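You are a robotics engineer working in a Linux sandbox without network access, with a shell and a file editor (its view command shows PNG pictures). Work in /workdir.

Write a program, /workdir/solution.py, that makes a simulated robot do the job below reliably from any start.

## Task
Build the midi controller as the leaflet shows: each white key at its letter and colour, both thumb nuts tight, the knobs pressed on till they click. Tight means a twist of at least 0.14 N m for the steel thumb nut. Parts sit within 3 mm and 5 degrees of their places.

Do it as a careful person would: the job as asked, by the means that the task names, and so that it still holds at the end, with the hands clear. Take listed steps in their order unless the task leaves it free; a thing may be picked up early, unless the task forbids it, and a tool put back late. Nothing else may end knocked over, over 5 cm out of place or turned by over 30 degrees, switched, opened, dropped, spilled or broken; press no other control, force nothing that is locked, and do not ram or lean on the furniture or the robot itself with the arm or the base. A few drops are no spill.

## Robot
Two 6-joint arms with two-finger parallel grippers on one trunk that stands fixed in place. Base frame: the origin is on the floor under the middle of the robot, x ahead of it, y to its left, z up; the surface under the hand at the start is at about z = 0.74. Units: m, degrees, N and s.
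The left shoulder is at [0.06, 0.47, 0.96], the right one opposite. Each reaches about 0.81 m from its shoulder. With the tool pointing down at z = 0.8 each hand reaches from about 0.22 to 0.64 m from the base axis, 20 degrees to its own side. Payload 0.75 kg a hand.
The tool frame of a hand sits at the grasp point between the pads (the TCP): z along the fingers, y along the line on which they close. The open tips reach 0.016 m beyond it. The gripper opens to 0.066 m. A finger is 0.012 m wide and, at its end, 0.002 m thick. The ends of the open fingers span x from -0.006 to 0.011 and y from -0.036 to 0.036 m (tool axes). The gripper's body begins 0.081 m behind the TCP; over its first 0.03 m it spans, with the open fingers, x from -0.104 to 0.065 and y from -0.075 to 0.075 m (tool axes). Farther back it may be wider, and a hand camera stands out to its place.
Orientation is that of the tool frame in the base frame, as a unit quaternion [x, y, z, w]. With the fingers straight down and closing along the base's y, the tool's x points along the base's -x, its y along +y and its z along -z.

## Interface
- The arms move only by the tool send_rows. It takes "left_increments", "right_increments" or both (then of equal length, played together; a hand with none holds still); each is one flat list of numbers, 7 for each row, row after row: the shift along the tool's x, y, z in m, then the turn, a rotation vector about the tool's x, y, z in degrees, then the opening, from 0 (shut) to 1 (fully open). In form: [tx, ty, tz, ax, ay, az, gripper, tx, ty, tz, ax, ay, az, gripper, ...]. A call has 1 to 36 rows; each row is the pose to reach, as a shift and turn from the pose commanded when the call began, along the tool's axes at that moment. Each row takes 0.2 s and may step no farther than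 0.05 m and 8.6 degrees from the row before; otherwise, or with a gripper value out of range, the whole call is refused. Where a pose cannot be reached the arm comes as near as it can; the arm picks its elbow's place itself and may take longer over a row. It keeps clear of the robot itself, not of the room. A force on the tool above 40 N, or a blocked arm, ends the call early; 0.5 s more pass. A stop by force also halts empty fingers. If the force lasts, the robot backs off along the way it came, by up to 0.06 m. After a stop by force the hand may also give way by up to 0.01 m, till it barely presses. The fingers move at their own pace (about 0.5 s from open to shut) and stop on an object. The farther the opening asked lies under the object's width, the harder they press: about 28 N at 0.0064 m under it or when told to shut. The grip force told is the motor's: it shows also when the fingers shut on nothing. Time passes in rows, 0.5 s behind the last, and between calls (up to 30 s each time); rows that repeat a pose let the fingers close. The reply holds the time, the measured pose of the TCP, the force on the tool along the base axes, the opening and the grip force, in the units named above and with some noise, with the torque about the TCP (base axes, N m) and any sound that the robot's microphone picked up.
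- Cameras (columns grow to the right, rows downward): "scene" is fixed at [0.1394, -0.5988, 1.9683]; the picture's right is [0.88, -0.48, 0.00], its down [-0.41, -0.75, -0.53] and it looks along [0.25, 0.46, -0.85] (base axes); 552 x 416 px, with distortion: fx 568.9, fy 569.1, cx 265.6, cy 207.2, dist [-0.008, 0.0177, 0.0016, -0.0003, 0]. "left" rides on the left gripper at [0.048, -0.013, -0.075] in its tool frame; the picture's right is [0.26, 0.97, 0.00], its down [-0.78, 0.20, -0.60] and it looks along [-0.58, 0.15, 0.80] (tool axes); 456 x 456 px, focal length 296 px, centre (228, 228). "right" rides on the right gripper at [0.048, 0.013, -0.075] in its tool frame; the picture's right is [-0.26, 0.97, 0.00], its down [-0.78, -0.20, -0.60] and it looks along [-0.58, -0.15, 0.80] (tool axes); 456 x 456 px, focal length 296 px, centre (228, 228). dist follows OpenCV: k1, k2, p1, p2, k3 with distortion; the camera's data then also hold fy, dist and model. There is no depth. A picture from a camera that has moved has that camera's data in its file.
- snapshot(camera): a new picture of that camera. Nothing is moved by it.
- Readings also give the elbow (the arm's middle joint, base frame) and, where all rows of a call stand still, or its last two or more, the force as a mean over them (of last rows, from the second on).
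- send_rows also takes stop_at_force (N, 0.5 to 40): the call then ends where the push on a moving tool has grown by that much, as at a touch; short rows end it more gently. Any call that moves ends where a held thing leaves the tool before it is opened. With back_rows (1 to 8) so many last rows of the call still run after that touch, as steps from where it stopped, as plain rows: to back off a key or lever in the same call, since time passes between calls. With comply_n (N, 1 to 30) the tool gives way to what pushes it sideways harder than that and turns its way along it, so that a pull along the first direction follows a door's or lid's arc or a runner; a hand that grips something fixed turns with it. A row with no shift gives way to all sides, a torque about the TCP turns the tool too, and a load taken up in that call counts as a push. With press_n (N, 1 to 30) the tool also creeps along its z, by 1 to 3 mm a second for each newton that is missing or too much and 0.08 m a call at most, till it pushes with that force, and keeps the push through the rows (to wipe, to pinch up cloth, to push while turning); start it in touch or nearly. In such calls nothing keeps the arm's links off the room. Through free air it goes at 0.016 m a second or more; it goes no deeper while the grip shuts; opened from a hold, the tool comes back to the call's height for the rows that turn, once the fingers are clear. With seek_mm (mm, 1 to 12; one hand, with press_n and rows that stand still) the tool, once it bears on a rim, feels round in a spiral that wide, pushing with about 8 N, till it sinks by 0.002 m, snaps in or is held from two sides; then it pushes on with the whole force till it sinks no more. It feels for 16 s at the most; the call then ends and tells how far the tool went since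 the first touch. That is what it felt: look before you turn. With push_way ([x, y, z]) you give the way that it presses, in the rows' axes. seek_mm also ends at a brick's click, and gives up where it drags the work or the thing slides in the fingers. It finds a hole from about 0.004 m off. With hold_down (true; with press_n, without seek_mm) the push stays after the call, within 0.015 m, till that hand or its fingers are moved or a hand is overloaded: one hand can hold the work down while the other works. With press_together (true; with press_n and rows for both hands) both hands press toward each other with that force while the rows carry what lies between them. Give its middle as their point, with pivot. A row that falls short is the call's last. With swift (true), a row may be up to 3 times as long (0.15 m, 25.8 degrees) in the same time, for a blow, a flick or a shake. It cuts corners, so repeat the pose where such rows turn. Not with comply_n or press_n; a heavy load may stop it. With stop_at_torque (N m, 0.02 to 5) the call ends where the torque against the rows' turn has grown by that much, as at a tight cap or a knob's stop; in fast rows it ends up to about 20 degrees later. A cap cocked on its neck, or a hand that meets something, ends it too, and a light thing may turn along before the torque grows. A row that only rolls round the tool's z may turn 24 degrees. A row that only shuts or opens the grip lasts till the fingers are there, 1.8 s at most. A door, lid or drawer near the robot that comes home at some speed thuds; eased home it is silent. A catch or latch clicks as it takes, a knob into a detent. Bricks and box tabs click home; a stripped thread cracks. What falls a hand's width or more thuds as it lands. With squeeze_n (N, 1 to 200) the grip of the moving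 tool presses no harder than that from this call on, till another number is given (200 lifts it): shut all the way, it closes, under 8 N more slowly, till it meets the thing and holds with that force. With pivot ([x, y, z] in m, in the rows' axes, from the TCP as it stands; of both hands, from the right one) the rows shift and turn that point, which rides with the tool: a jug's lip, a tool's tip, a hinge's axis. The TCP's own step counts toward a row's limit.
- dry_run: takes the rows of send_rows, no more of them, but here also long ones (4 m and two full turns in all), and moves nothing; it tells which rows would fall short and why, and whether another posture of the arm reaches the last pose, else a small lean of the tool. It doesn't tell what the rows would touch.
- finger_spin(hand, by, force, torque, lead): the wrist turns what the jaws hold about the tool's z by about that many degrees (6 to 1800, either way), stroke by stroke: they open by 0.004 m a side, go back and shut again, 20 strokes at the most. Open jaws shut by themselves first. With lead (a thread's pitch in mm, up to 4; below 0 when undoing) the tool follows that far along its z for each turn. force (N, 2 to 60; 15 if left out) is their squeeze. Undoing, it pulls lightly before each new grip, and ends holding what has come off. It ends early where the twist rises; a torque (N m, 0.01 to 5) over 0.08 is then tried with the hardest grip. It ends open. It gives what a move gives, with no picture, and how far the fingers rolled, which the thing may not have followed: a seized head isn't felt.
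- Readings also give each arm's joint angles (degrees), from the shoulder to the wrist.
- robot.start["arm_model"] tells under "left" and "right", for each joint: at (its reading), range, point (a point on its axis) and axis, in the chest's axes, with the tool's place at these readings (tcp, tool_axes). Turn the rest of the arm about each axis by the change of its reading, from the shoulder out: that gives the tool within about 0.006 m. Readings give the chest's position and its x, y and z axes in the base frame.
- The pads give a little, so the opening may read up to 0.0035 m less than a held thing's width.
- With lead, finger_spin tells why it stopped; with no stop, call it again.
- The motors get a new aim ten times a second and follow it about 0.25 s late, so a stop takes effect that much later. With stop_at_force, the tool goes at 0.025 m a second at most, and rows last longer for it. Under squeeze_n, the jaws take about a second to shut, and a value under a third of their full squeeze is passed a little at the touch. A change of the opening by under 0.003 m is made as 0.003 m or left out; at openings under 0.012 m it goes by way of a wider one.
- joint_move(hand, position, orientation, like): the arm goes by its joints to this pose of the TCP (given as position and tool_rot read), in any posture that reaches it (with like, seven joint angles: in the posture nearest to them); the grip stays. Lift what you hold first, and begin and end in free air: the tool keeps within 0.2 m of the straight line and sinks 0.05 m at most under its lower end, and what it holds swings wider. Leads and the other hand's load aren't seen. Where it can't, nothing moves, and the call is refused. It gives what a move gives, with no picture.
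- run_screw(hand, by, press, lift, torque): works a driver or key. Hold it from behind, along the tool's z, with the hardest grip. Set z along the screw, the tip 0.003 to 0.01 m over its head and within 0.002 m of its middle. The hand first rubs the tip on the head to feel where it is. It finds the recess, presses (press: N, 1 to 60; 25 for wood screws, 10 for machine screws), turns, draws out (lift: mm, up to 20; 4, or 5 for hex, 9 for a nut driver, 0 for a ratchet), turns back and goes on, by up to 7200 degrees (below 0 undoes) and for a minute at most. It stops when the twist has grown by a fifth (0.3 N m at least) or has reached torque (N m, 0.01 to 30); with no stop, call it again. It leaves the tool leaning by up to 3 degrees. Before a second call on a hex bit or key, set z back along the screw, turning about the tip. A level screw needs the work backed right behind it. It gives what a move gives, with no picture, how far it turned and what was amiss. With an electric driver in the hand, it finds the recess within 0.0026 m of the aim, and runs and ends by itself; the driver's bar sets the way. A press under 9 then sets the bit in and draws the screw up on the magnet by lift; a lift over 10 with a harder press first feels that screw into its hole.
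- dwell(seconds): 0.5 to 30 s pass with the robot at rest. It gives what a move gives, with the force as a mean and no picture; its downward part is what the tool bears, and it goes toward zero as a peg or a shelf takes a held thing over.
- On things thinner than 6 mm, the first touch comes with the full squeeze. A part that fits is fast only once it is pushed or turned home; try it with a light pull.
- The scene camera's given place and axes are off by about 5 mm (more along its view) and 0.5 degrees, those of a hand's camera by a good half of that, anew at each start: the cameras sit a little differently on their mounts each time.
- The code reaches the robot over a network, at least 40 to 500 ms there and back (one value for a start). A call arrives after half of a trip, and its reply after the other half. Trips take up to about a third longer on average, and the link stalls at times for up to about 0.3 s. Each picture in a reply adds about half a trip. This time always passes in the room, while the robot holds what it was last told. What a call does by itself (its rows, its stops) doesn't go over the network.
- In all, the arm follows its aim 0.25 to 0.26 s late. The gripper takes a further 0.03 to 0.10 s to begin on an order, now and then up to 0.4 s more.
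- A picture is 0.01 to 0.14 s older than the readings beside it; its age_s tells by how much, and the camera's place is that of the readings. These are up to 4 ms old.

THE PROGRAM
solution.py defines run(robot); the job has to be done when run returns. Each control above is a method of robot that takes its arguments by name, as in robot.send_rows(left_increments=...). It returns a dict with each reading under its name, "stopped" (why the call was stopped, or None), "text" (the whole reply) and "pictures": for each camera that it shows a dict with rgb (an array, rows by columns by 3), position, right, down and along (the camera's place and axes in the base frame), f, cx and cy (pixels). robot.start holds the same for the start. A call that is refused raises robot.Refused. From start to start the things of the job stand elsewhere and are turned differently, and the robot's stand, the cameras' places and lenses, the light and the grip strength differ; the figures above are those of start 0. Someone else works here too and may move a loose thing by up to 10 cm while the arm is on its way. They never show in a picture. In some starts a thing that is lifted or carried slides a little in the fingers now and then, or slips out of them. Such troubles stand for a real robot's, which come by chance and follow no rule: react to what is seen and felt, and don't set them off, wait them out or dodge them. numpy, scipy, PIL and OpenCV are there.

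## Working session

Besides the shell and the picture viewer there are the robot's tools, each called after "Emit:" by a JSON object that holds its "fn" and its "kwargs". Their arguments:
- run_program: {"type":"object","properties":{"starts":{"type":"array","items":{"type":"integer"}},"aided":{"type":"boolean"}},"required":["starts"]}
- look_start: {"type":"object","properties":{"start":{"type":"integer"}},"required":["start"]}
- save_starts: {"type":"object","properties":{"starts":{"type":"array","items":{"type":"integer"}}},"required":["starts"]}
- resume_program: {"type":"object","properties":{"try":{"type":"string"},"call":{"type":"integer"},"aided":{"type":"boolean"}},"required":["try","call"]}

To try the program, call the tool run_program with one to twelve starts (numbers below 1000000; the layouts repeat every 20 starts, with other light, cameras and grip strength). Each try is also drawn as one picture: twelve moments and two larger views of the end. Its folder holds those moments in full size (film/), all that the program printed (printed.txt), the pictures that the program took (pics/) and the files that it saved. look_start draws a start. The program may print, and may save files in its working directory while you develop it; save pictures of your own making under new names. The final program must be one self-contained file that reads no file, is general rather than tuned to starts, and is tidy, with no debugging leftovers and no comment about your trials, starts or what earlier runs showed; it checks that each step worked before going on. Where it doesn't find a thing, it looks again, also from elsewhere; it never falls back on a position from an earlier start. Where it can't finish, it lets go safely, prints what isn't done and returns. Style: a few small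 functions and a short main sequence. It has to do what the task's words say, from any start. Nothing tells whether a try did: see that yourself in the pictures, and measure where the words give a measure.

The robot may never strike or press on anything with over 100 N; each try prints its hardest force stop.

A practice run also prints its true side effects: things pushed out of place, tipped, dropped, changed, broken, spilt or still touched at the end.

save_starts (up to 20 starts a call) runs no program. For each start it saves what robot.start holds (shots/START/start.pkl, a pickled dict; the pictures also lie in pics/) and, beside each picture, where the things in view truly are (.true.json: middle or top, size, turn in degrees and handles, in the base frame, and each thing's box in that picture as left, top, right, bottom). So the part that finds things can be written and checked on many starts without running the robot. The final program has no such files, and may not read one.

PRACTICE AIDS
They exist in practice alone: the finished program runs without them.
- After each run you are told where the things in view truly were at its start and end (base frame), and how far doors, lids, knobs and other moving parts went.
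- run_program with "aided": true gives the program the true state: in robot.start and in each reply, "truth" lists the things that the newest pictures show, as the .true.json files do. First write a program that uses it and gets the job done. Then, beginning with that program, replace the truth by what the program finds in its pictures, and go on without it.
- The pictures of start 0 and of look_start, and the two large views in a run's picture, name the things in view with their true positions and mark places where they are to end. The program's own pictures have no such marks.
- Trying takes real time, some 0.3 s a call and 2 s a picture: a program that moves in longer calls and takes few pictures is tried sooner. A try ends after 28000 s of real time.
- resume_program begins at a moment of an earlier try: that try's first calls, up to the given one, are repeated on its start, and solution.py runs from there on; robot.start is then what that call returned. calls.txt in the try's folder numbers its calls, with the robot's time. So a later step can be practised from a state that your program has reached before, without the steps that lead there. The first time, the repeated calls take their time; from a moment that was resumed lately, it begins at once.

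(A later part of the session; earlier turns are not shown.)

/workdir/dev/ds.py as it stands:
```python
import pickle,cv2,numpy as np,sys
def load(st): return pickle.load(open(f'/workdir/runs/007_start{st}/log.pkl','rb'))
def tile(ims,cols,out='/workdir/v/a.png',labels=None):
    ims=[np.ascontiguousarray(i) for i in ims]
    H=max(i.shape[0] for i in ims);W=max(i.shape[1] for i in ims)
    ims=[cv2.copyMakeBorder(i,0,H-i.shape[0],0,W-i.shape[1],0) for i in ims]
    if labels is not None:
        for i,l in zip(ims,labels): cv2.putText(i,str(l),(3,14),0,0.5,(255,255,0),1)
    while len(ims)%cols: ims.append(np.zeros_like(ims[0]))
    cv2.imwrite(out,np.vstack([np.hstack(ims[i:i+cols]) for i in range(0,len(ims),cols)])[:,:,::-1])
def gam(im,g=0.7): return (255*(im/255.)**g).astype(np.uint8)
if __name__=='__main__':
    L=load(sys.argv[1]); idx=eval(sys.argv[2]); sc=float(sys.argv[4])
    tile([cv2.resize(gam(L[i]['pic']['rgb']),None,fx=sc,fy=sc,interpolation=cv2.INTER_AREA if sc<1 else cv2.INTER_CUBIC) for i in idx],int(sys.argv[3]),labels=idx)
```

View /workdir/v/a.png

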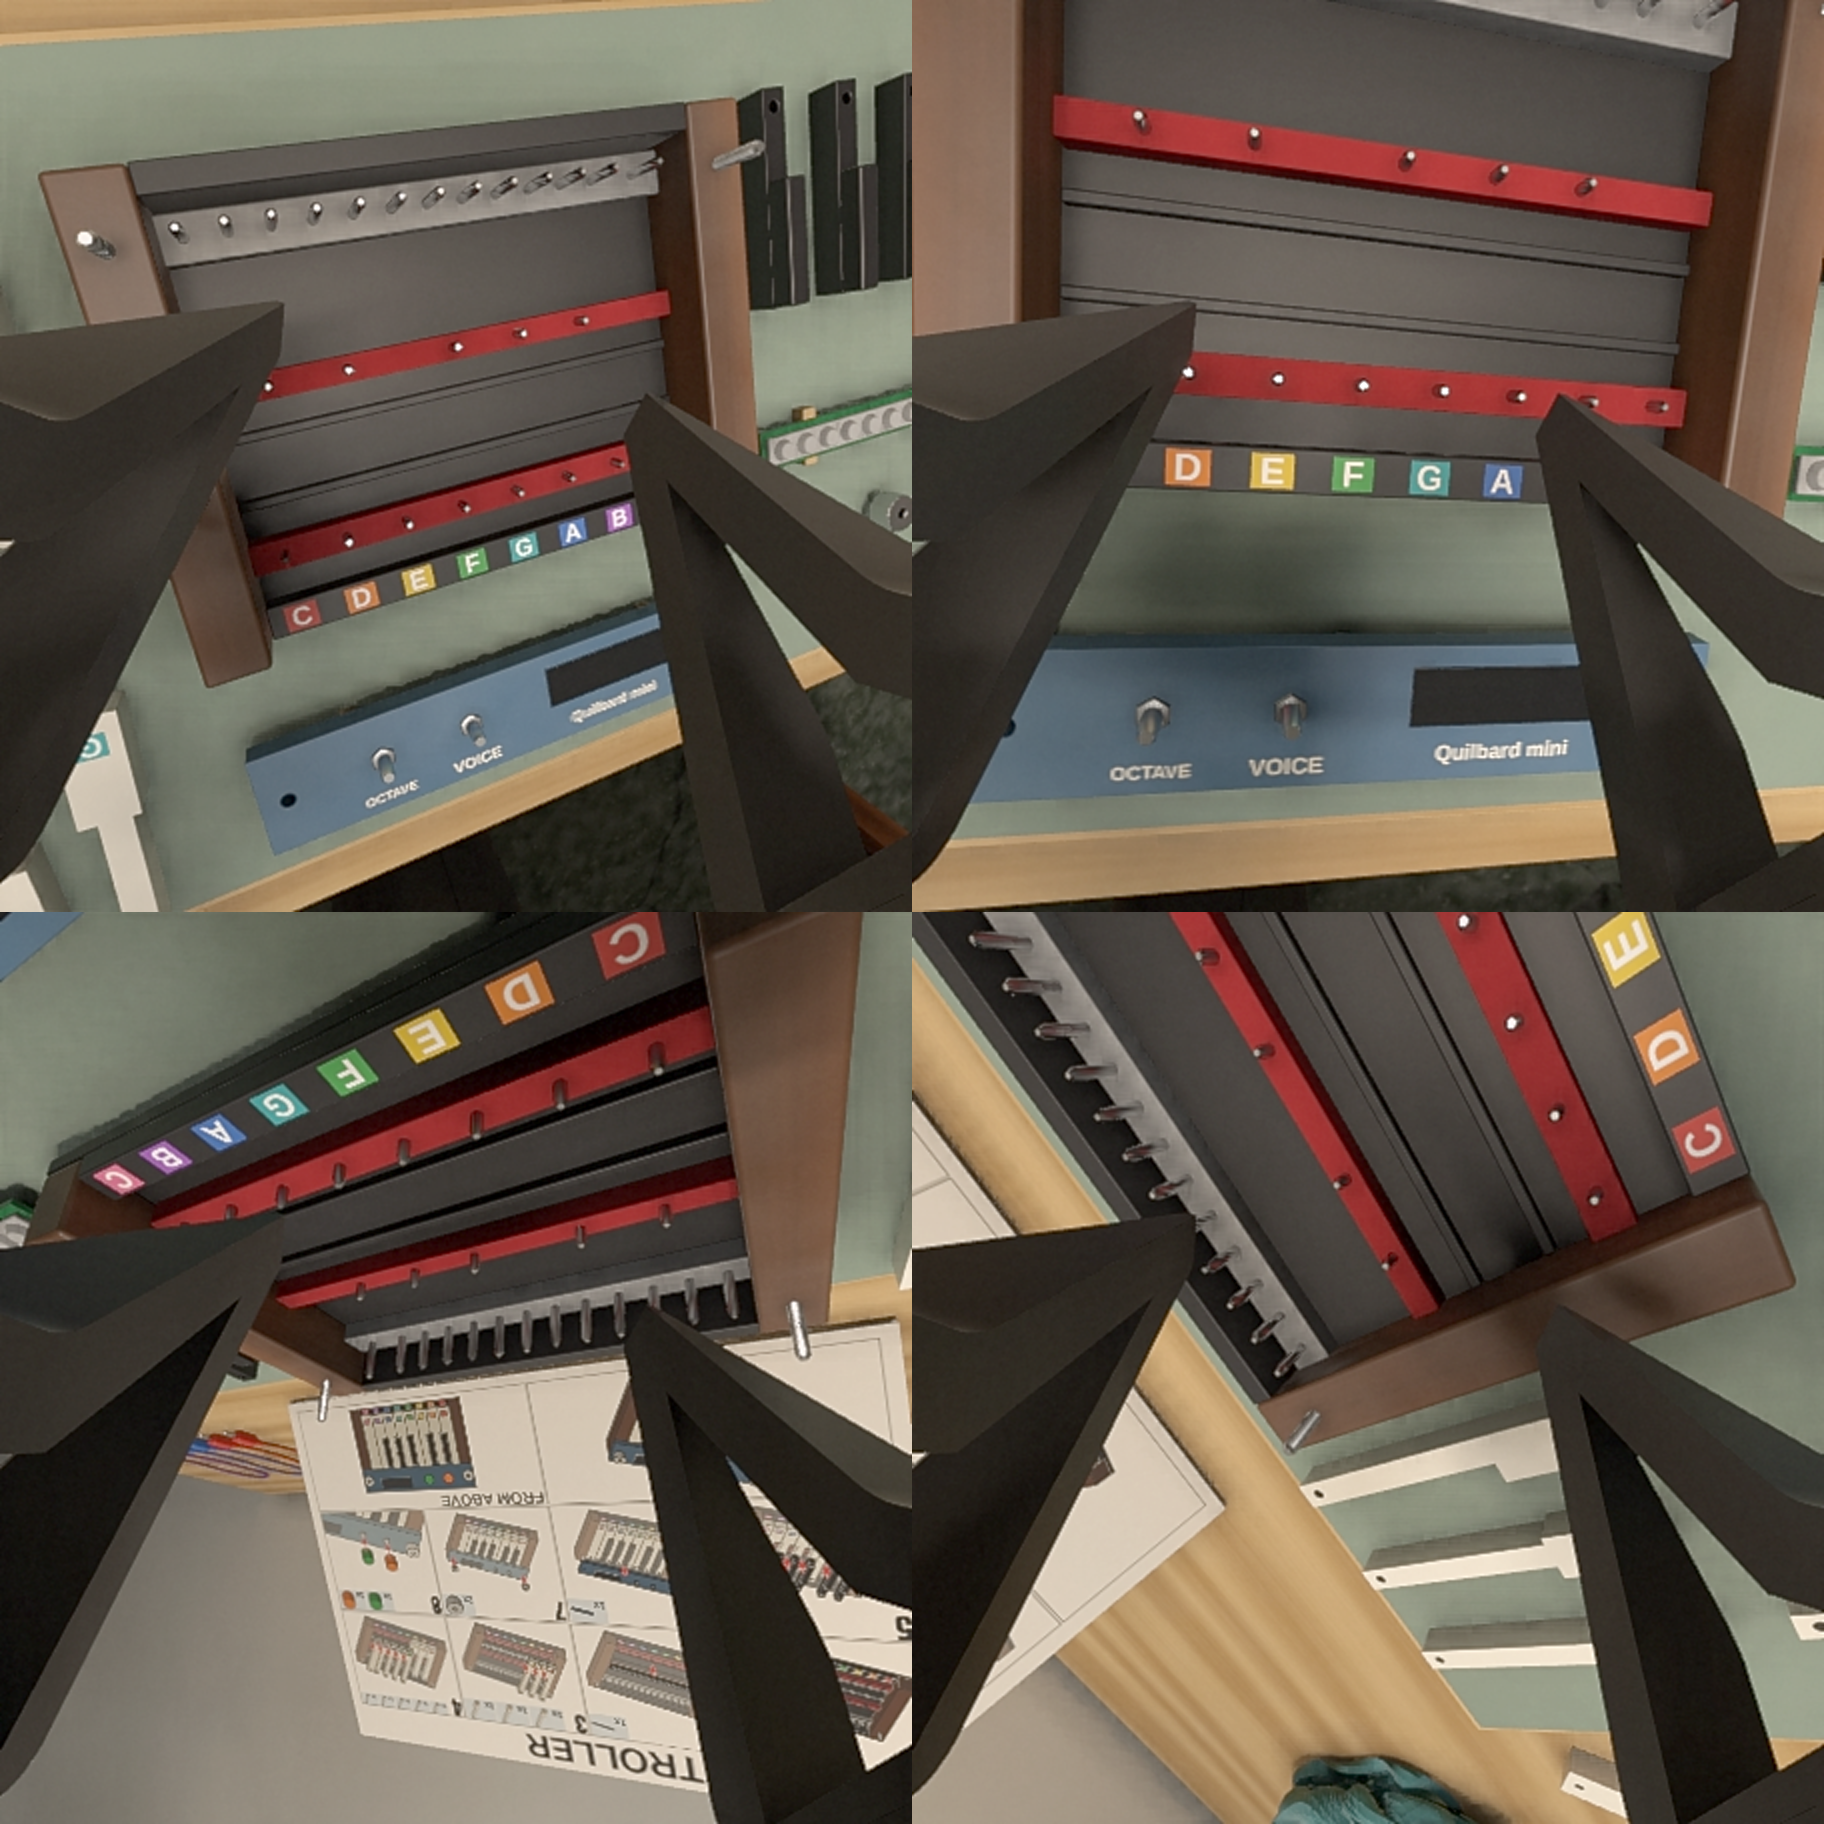

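```bash
cd /workdir; cat > dev/a4.py <<'EOF'
from ds import *
from scipy.optimize import least_squares
from scipy.spatial.transform import Rotation as Rot
L=load(13)
P=dict(ck_in=95,ck_out=118,ck_f=-85,ck_r=85,ck_z=38,lab_x=-78,lab_z=15,wp_x=-55,wp_z=20,bp_x=0,bp_z=20,hp_x=60,hp_z=35,st_x=60,st_y=106,st_z=58,bf_f=-5,bf_r=5,bf_z=14,wf_f=-60,wf_r=-50,wf_z=14,g_f=52,g_r=68,g_z=14)
for i in range(5): P[f'b{i}']=[70,47,0,-23,-47][i]
for i in range(13): P[f'h{i}']=87-14*i
W=lambda k:f'{(3.5-k)*23.5}'
O=[]
def add(im,off,items):
    for e,uv in items: O.append((im,e,(np.array(uv)-off)/2.))
lab=lambda k:f'lab_x,{W(k)},lab_z'; wp=lambda k:f'wp_x,{W(k)},wp_z'; bp=lambda k:f'bp_x,b{k},bp_z'; hp=lambda k:f'hp_x,h{k},hp_z'
add(0,(0,0),[('ck_r,ck_out,ck_z',(40,172)),('ck_r,ck_in,ck_z',(126,165)),('ck_f,ck_out,ck_z',(207,686)),('ck_f,ck_in,ck_z',(271,667)),('ck_r,-ck_in,ck_z',(686,101)),('ck_r,-ck_out,ck_z',(735,98)),('bf_r,-ck_in,bf_z',(667,290)),('bf_f,-ck_in,bf_z',(668,316)),
 ('st_x,st_y,st_z',(85,238)),('st_x,-st_y,st_z',(760,148)),('st_x,st_y,ck_z',(106,250)),('st_x,-st_y,ck_z',(718,163)),('g_f,ck_in,g_z',(165,268)),('g_f,-ck_in,g_z',(657,193)),('g_r,ck_in,g_z',(151,214)),('g_r,-ck_in,g_z',(657,151))]
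 +list(zip(map(lab,range(7)),[(302,615),(362,597),(418,579),(473,563),(524,547),(573,532),(620,517)]))
 +list(zip(map(bp,range(5)),[(268,386),(348,370),(457,347),(520,333),(585,321)]))
 +list(zip(map(wp,range(1,7)),[(348,541),(409,524),(466,507),(520,491),(571,477),(620,464)]))
 +list(zip(map(hp,range(13)),[(175,228),(224,219),(271,212),(317,205),(361,198),(402,192),(442,187),(478,184),(512,180),(547,175),(583,171),(617,167),(658,161)])))
add(1,(912,0),[('bf_r,ck_in,bf_z',(1055,95)),('bf_f,ck_in,bf_z',(1053,137)),('bf_r,-ck_in,bf_z',(1711,191)),('bf_f,-ck_in,bf_z',(1709,227)),('wf_r,-ck_in,wf_z',(1686,390)),('wf_f,-ck_in,wf_z',(1684,427)),('g_f,-ck_in,g_z',(1731,57))]
 +list(zip(map(bp,range(5)),[(1138,115),(1254,132),(1410,156),(1504,170),(1594,183)]))
 +list(zip(map(wp,[1,2,3,4,5,7]),[(1188,372),(1278,379),(1363,385),(1444,391),(1521,397),(1665,407)]))
 +list(zip(map(lab,range(1,6)),[(1188,468),(1272,471),(1353,475),(1430,478),(1503,481)])))
add(7,(0,912),list(zip(map(lab,range(8)),[(630,946),(520,993),(427,1037),(348,1073),(279,1105),(218,1133),(165,1158),(118,1179)]))
 +list(zip(map(wp,range(6)),[(657,1070),(560,1106),(476,1137),(403,1163),(339,1186),(282,1206)]))
 +list(zip(map(bp,range(5)),[(666,1224),(581,1244),(475,1270),(414,1286),(360,1299)]))
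 +[('st_x,st_y,ck_z',(795,1304)),('st_x,st_y,st_z',(803,1356)),('st_x,-st_y,ck_z',(326,1383)),('st_x,-st_y,st_z',(322,1419)),(hp(0),(732,1316)),(hp(1),(693,1321)),(hp(12),(371,1377))])
add(13,(912,912),list(zip(map(lab,[2,1,0]),[(1626,950),(1667,1047),(1704,1141)]))+list(zip(map(wp,[3,2,1,0]),[(1463,921),(1511,1023),(1554,1115),(1594,1199)]))
 +list(zip(map(bp,range(4)),[(1387,1265),(1339,1184),(1259,1053),(1200,957)]))+[('ck_f,ck_out,ck_z',(1796,1283)),('ck_f,ck_in,ck_z',(1758,1201)),('ck_r,ck_in,ck_z',(1258,1405)),('st_x,st_y,ck_z',(1315,1415)),('st_x,st_y,st_z',(1288,1448)),('wf_f,ck_in,wf_z',(1634,1222)),('wf_r,ck_in,wf_z',(1592,1241))]
 +list(zip(map(hp,range(4)),[(1280,1373),(1255,1339),(1229,1305),(1204,1270)])))
ims=[0,1,7,13]; K=list(P); x0=np.r_[[P[k] for k in K],np.zeros(24)].astype(float)
org=np.array([525,-60,749.])
def cams(x):
    C={}
    for n,i in enumerate(ims):
        p=L[i]['pic']; d=x[len(K)+6*n:][:6]
        C[i]=(p['position']*1000-org+d[:3],Rot.from_rotvec(d[3:],degrees=True).as_matrix()@np.array([p['right'],p['down'],p['along']]).T)
    return C
def res(x):
    V=dict(zip(K,x)); C=cams(x); r=[]
    for i,e,uv in O:
        X=(np.array(eval(e,{},V))-C[i][0])@C[i][1]; r+=list(228+295.9*X[:2]/X[2]-uv)
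    return np.r_[r,V['hp_x']-60,V['ck_z']-38]
o=least_squares(res,x0,loss='soft_l1',f_scale=0.7)
print({k:round(float(v),1) for k,v in zip(K,o.x)}); print(o.x[len(K):].reshape(-1,6).round(1)); print(o.fun.std(),np.abs(o.fun).max())
EOF
python3 dev/a4.py; python3 dev/ds.py 13 "[68,70,72,75,78,80,82,84,86,88,90,92,34,36,38,24,28,31,43,101]" 5 0.8
```

```text
{'ck_in': 94.7, 'ck_out': 116.5, 'ck_f': -86.2, 'ck_r': 77.6, 'ck_z': 38.0, 'lab_x': -80.8, 'lab_z': 16.6, 'wp_x': -54.1, 'wp_z': 24.1, 'bp_x': 7.6, 'bp_z': 24.4, 'hp_x': 60.0, 'hp_z': 36.8, 'st_x': 55.7, 'st_y': 106.6, 'st_z': 57.9, 'bf_f': 2.5, 'bf_r': 12.8, 'bf_z': 16.2, 'wf_f': -59.7, 'wf_r': -48.1, 'wf_z': 16.7, 'g_f': 51.6, 'g_r': 67.8, 'g_z': 16.8, 'b0': 72.9, 'b1': 44.8, 'b2': 3.6, 'b3': -23.2, 'b4': -50.3, 'h0': 86.8, 'h1': 72.7, 'h2': 58.5, 'h3': 44.3, 'h4': 30.2, 'h5': 16.5, 'h6': 2.7, 'h7': -10.2, 'h8': -22.7, 'h9': -36.0, 'h10': -50.2, 'h11': -64.0, 'h12': -81.3}
[[11.5 18.2  0.9 -4.1  4.2  3.3]
 [12.4 19.6 -5.  -3.   4.8  4. ]
 [-3.  11.1 -2.5 -3.   4.4  5.2]
 [ 5.6  5.5  8.4 -4.   4.4  3.8]]
0.4691962189801942 2.3377125060413277
```

View /workdir/v/a.png

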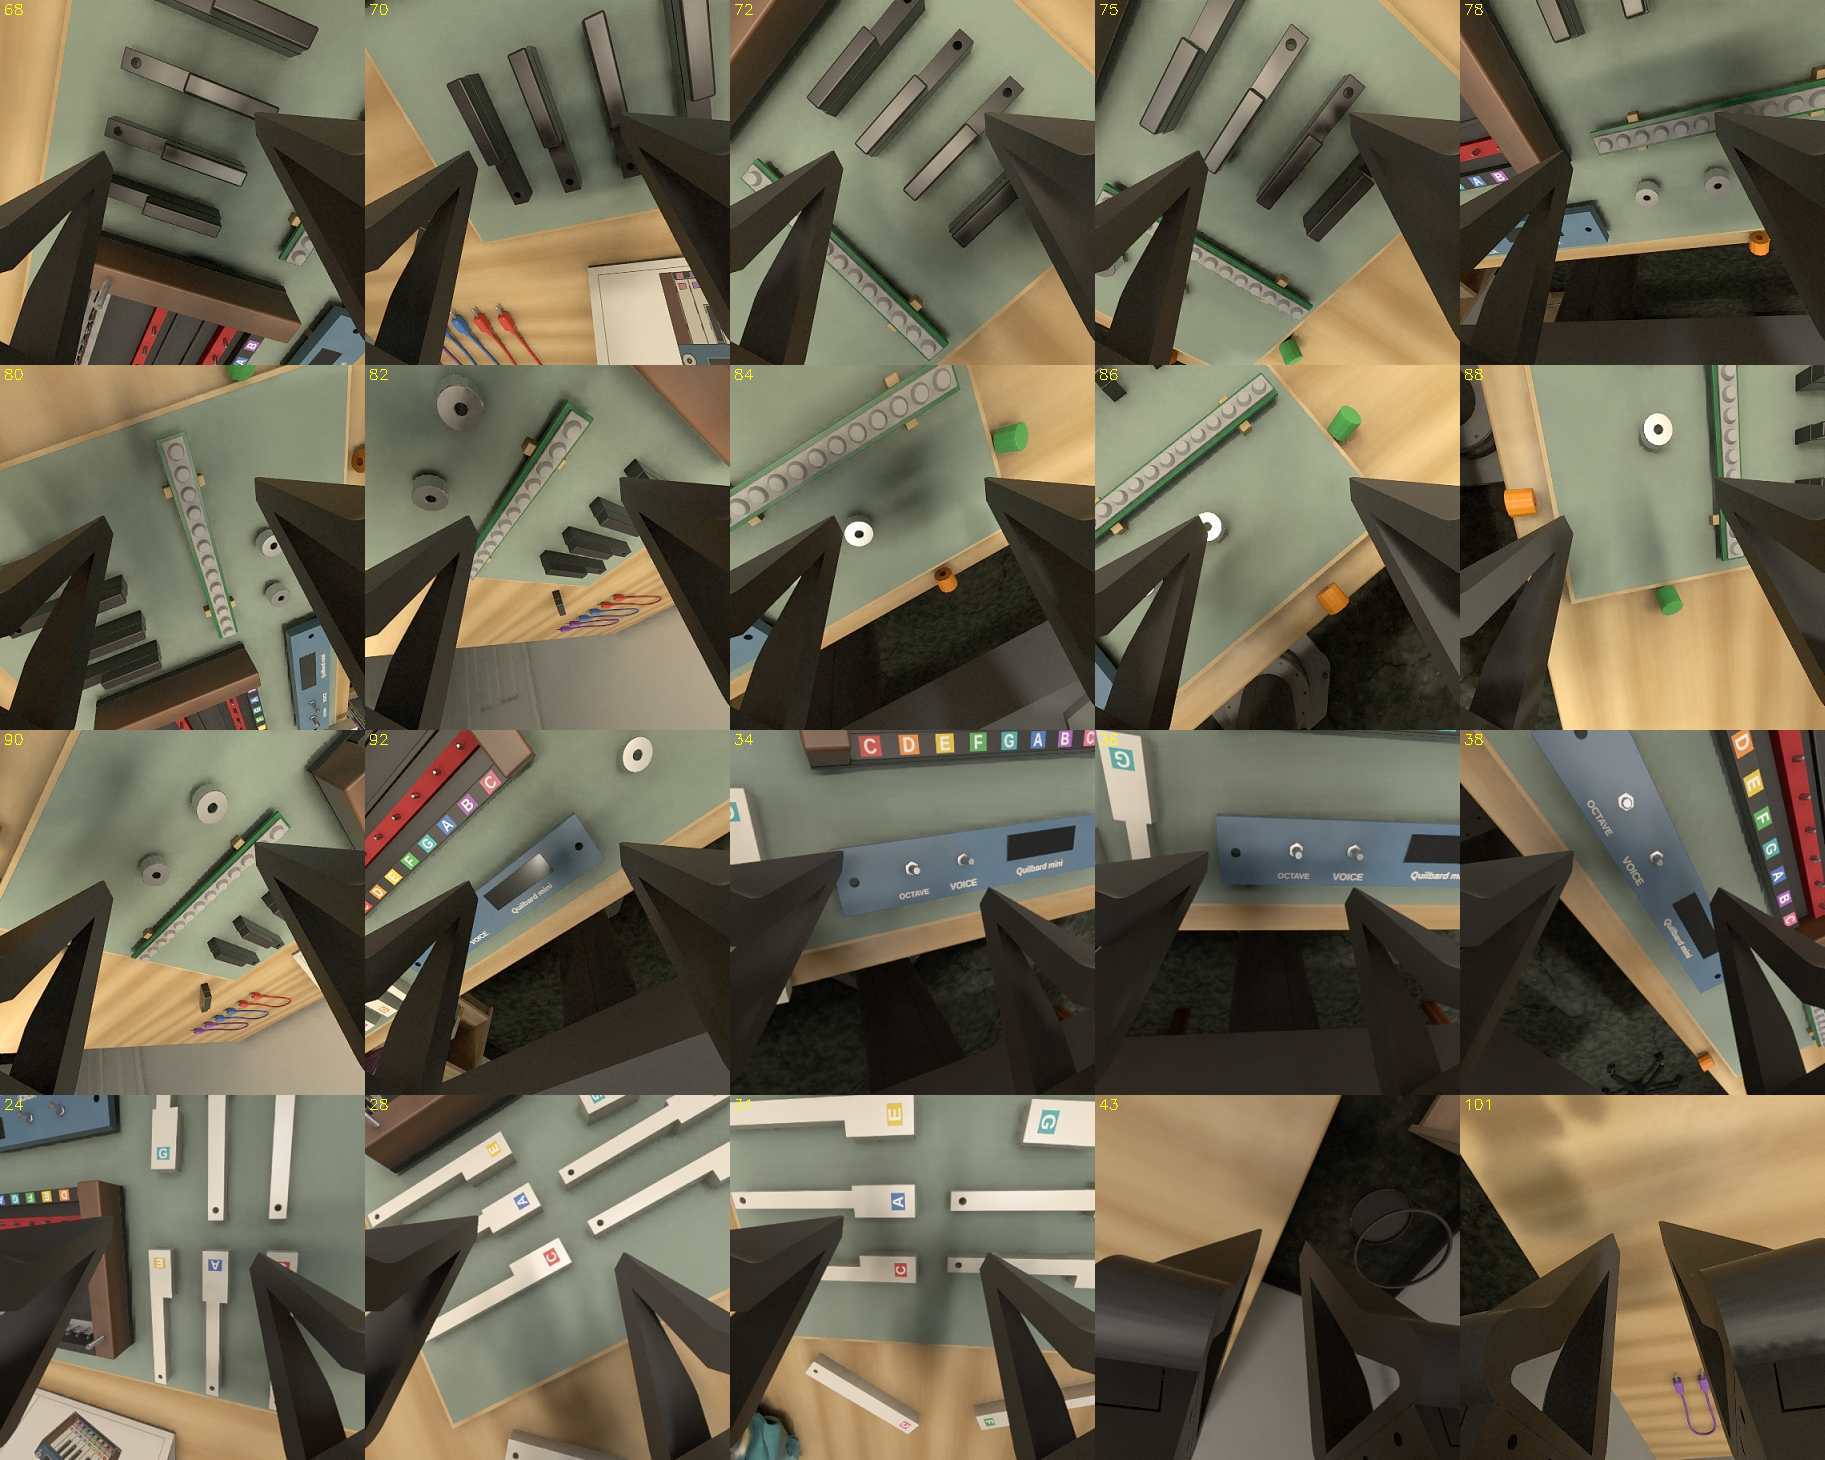

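```bash
cd /workdir; cat > dev/a3.py <<'EOF'
from ds import *
L=load(13)
def crop(i,x,y,w,s): return cv2.resize(gam(L[i]['pic']['rgb'],0.5)[y:y+w,x:x+w],None,fx=s,fy=s,interpolation=cv2.INTER_CUBIC)
tile([crop(i,0,100,456,2) for i in (98,99,100,102)],2)
for i in range(98,104): print(i,L[i]['read']['right_gripper_width'])
EOF
python3 dev/a3.py
```

```text
98 0.066
99 0.046
100 0.03
101 0.02
102 0.012
103 0.0
```

View /workdir/v/a.png

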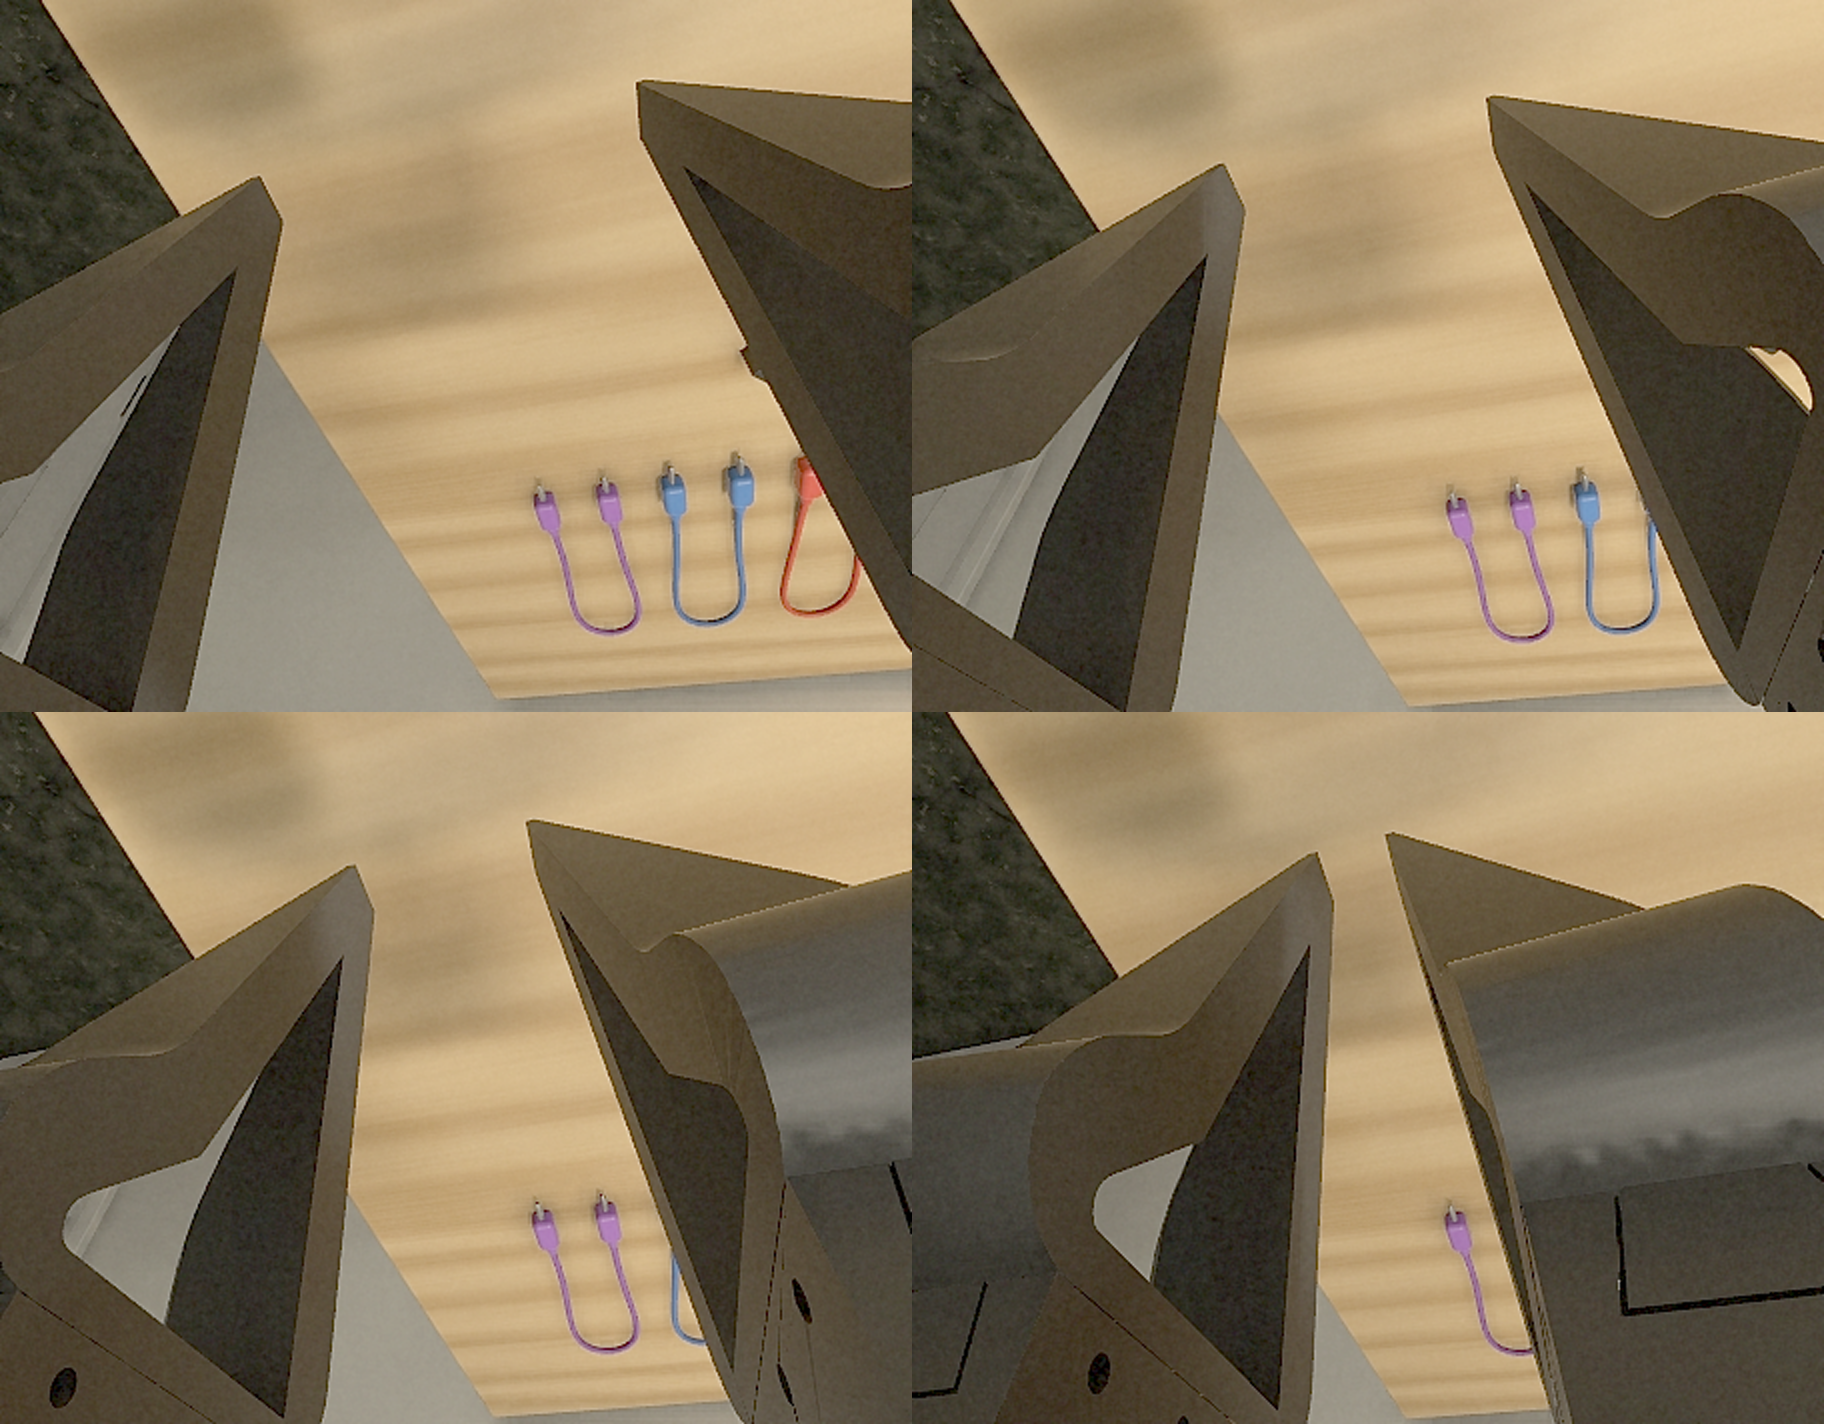

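```bash
cd /workdir && ls && ls dev && cat dev/base.py dev/kin.py dev/jm.py
```

```text
dev
pics
runs
shots
solution.py
start0
v
a1.py
a2.py
a3.py
a4.py
base.py
ds.py
e1.py
e2.py
e3.py
e4.py
e5.py
e6.py
jm.py
kin.py
mont.py
plot.py
import numpy as np, cv2, time, pickle
from scipy.spatial.transform import Rotation as Rot

DOWN = np.array([[-1., 0, 0], [0, 1, 0], [0, 0, -1]])
def Rz(d): return Rot.from_euler('z', d, degrees=True).as_matrix()
def Ry(d): return Rot.from_euler('y', d, degrees=True).as_matrix()
def Rx(d): return Rot.from_euler('x', d, degrees=True).as_matrix()
SH = {'left': np.array([0.06, 0.47, 0.96]), 'right': np.array([0.06, -0.47, 0.96])}
def reach(side, p, R): return np.linalg.norm(np.array(p) - 0.2 * R[:, 2] - SH[side])
def lean(side, p, R, lim=0.59):
    p = np.array(p, float)
    d = p - SH[side]; ax = np.cross([0, 0, -1.], d); ax /= np.linalg.norm(ax)
    for a in range(0, 80):
        Q = Rot.from_rotvec(ax * a, degrees=True).as_matrix() @ R
        if reach(side, p, Q) < lim: return Q
    raise ValueError('out of reach %s' % p)
class Arm:
    def __init__(s, robot, side):
        s.r, s.side = robot, side
        s.last = robot.start
        s.p = np.array(robot.start[side + '_position'], float)
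        s.R = Rot.from_quat(robot.start[side + '_tool_rot']).as_matrix()
        s.g = 1.0
    def pose(s):
        return np.array(s.last[s.side + '_position']), Rot.from_quat(s.last[s.side + '_tool_rot']).as_matrix()
    def go(s, p, R=None, g=None, step=0.04, turn=8, hold=0, **kw):
        p = np.array(p, float); R = s.R if R is None else R; g = s.g if g is None else g
        rv = Rot.from_matrix(s.R.T @ R).as_rotvec(degrees=True)
        d = s.R.T @ (p - s.p)
        n = int(max(1, np.ceil(np.linalg.norm(d) / step), np.ceil(np.linalg.norm(rv) / turn)))
        rows = []
        for i in list(range(1, n + 1)) + [n] * hold:
            rows += list(d * i / n) + list(rv * i / n) + [g]
        s.last = getattr(s.r, 'send_rows')(**{s.side + '_increments': [float(x) for x in rows]}, **kw)
        s.p, s.R, s.g = p, R, g
        if s.last['stopped']: s.p, s.R = s.pose()
        return s.last
    def snap(s):
        return s.r.snapshot(camera=s.side)
SIGN = {'left': -1, 'right': 1}
UPPER, FORE, HAND, CRANK = 0.30586, 0.3, 0.19964, 11.227
def fk(side, q):
    s = SIGN[side]
    A = Rz(s * q[0]); B = A @ Ry(q[1] + q[2])
    R = B @ Rz(s * q[3]) @ Ry(q[4]) @ Rz(s * q[5])
    elbow = SH[side] + UPPER * (A @ Ry(q[1] + CRANK))[:, 2]
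    return elbow + FORE * B[:, 2] + HAND * R[:, 2], R, elbow
def ik(side, p, R):
    s = SIGN[side]
    w = np.asarray(p) - HAND * R[:, 2] - SH[side]
    d = np.linalg.norm(w)
    bend = np.degrees(np.arccos((d * d - UPPER ** 2 - FORE ** 2) / (2 * UPPER * FORE)))
    up = np.degrees(np.arctan2(np.hypot(w[0], w[1]), w[2]) - np.arccos((d * d + UPPER ** 2 - FORE ** 2) / (2 * UPPER * d)))
    az = np.degrees(np.arctan2(w[1], w[0]))
    a, b, c = Rot.from_matrix((Rz(az) @ Ry(up + bend)).T @ R).as_euler('ZYZ', degrees=True)
    return np.array([s * az, up - CRANK, bend + CRANK, s * a, b, s * c])
class J:
    def __init__(s, robot, side):
        s.r, s.side = robot, side
        s.p = np.array(robot.start[side + '_position'], float)
        s.R = Rot.from_quat(robot.start[side + '_tool_rot']).as_matrix()
        s.q = ik(side, s.p, s.R); s.g = 1.0; s.last = robot.start
    def path(s, qs, g=None, **kw):
        s.g = s.g if g is None else g
        for k in range(0, len(qs), 20):
            rows = []
            for q in qs[k:k + 20]:
                p, R, _ = fk(s.side, q)
                rows += list(s.R.T @ (p - s.p)) + list(Rot.from_matrix(s.R.T @ R).as_rotvec(degrees=True)) + [s.g]
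            s.last = s.r.send_rows(**{s.side + '_increments': [float(x) for x in rows]}, **kw)
            s.p, s.R, s.q = p, R, q
            if s.last['stopped']:
                print('STOP', s.last['stopped'])
                s.p = np.array(s.last[s.side + '_position']); s.R = Rot.from_quat(s.last[s.side + '_tool_rot']).as_matrix(); s.q = ik(s.side, s.p, s.R)
                break
        return s.last
    def seg(s, q0, q1):
        for n in range(1, 200):
            qs = [q0 + (q1 - q0) * i / n for i in range(n + 1)]
            T = [fk(s.side, q) for q in qs]
            if all(np.linalg.norm(a[0] - b[0]) < 0.04 and Rot.from_matrix(a[1].T @ b[1]).magnitude() < 0.145 for a, b in zip(T, T[1:])): return qs[1:]
    def go(s, p, R, g=None, via=0.0, hold=0):
        qs = []; q = s.q
        pts = [(np.r_[s.p[:2], max(via, s.p[2])], s.R), (np.r_[p[:2], max(via, p[2])], R)] if via else []
        for P, Q in pts + [(p, R)]:
            q1 = ik(s.side, P, Q)
            if np.abs(q1 - q).max() > 0.01 or not qs: qs += s.seg(q, q1)
            q = q1
        return s.path(qs + qs[-1:] * hold, g)
BODY = np.array([[x, y, -0.081] for x in (-0.104, 0.065) for y in (-0.075, 0.075)] + [[0, 0.036, 0.016], [0, -0.036, 0.016]])
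def okpose(side, p, R, zmin):
    if reach(side, p, R) > 0.595: return False
    q = ik(side, p, R)
    return abs(q[5]) < 168 and 15 < q[4] < 115 and abs(q[3]) < 80 and (p + BODY @ R.T)[:, 2].min() > zmin
def camera(side):
    s = SIGN[side]
    return np.array([0.048, 0.013 * s, -0.075]), np.array([[-0.26 * s, 0.97, 0], [-0.78, -0.2 * s, -0.6], [-0.58, -0.15 * s, 0.8]]).T
def views(side, rng, n, centre, spread, dist, zmin, xmax):
    out = []
    c, C = camera(side)
    for it in range(20000):
        yaw, tx, ty = rng.uniform(-180, 180), rng.uniform(-35, 35), rng.uniform(-35, 35)
        if np.hypot(tx, ty) > 38: continue
        R = Rx(tx) @ Ry(ty) @ Rz(yaw) @ DOWN
        ray = R @ C @ np.array([0, -0.22, 1]); ray /= np.linalg.norm(ray)
        if ray[2] > -0.45: continue
        p = np.array(centre) + rng.uniform(-1, 1, 3) * spread - ray * rng.uniform(*dist) - R @ c
        if okpose(side, p, R, zmin) and okpose(side, np.r_[p[:2], max(p[2], 0.88)], R, zmin) and (p + BODY @ R.T)[:, 0].max() < xmax: out.append((p, R))
        if len(out) == n: break
    return sorted(out, key=lambda v: ik(side, *v)[5])
```

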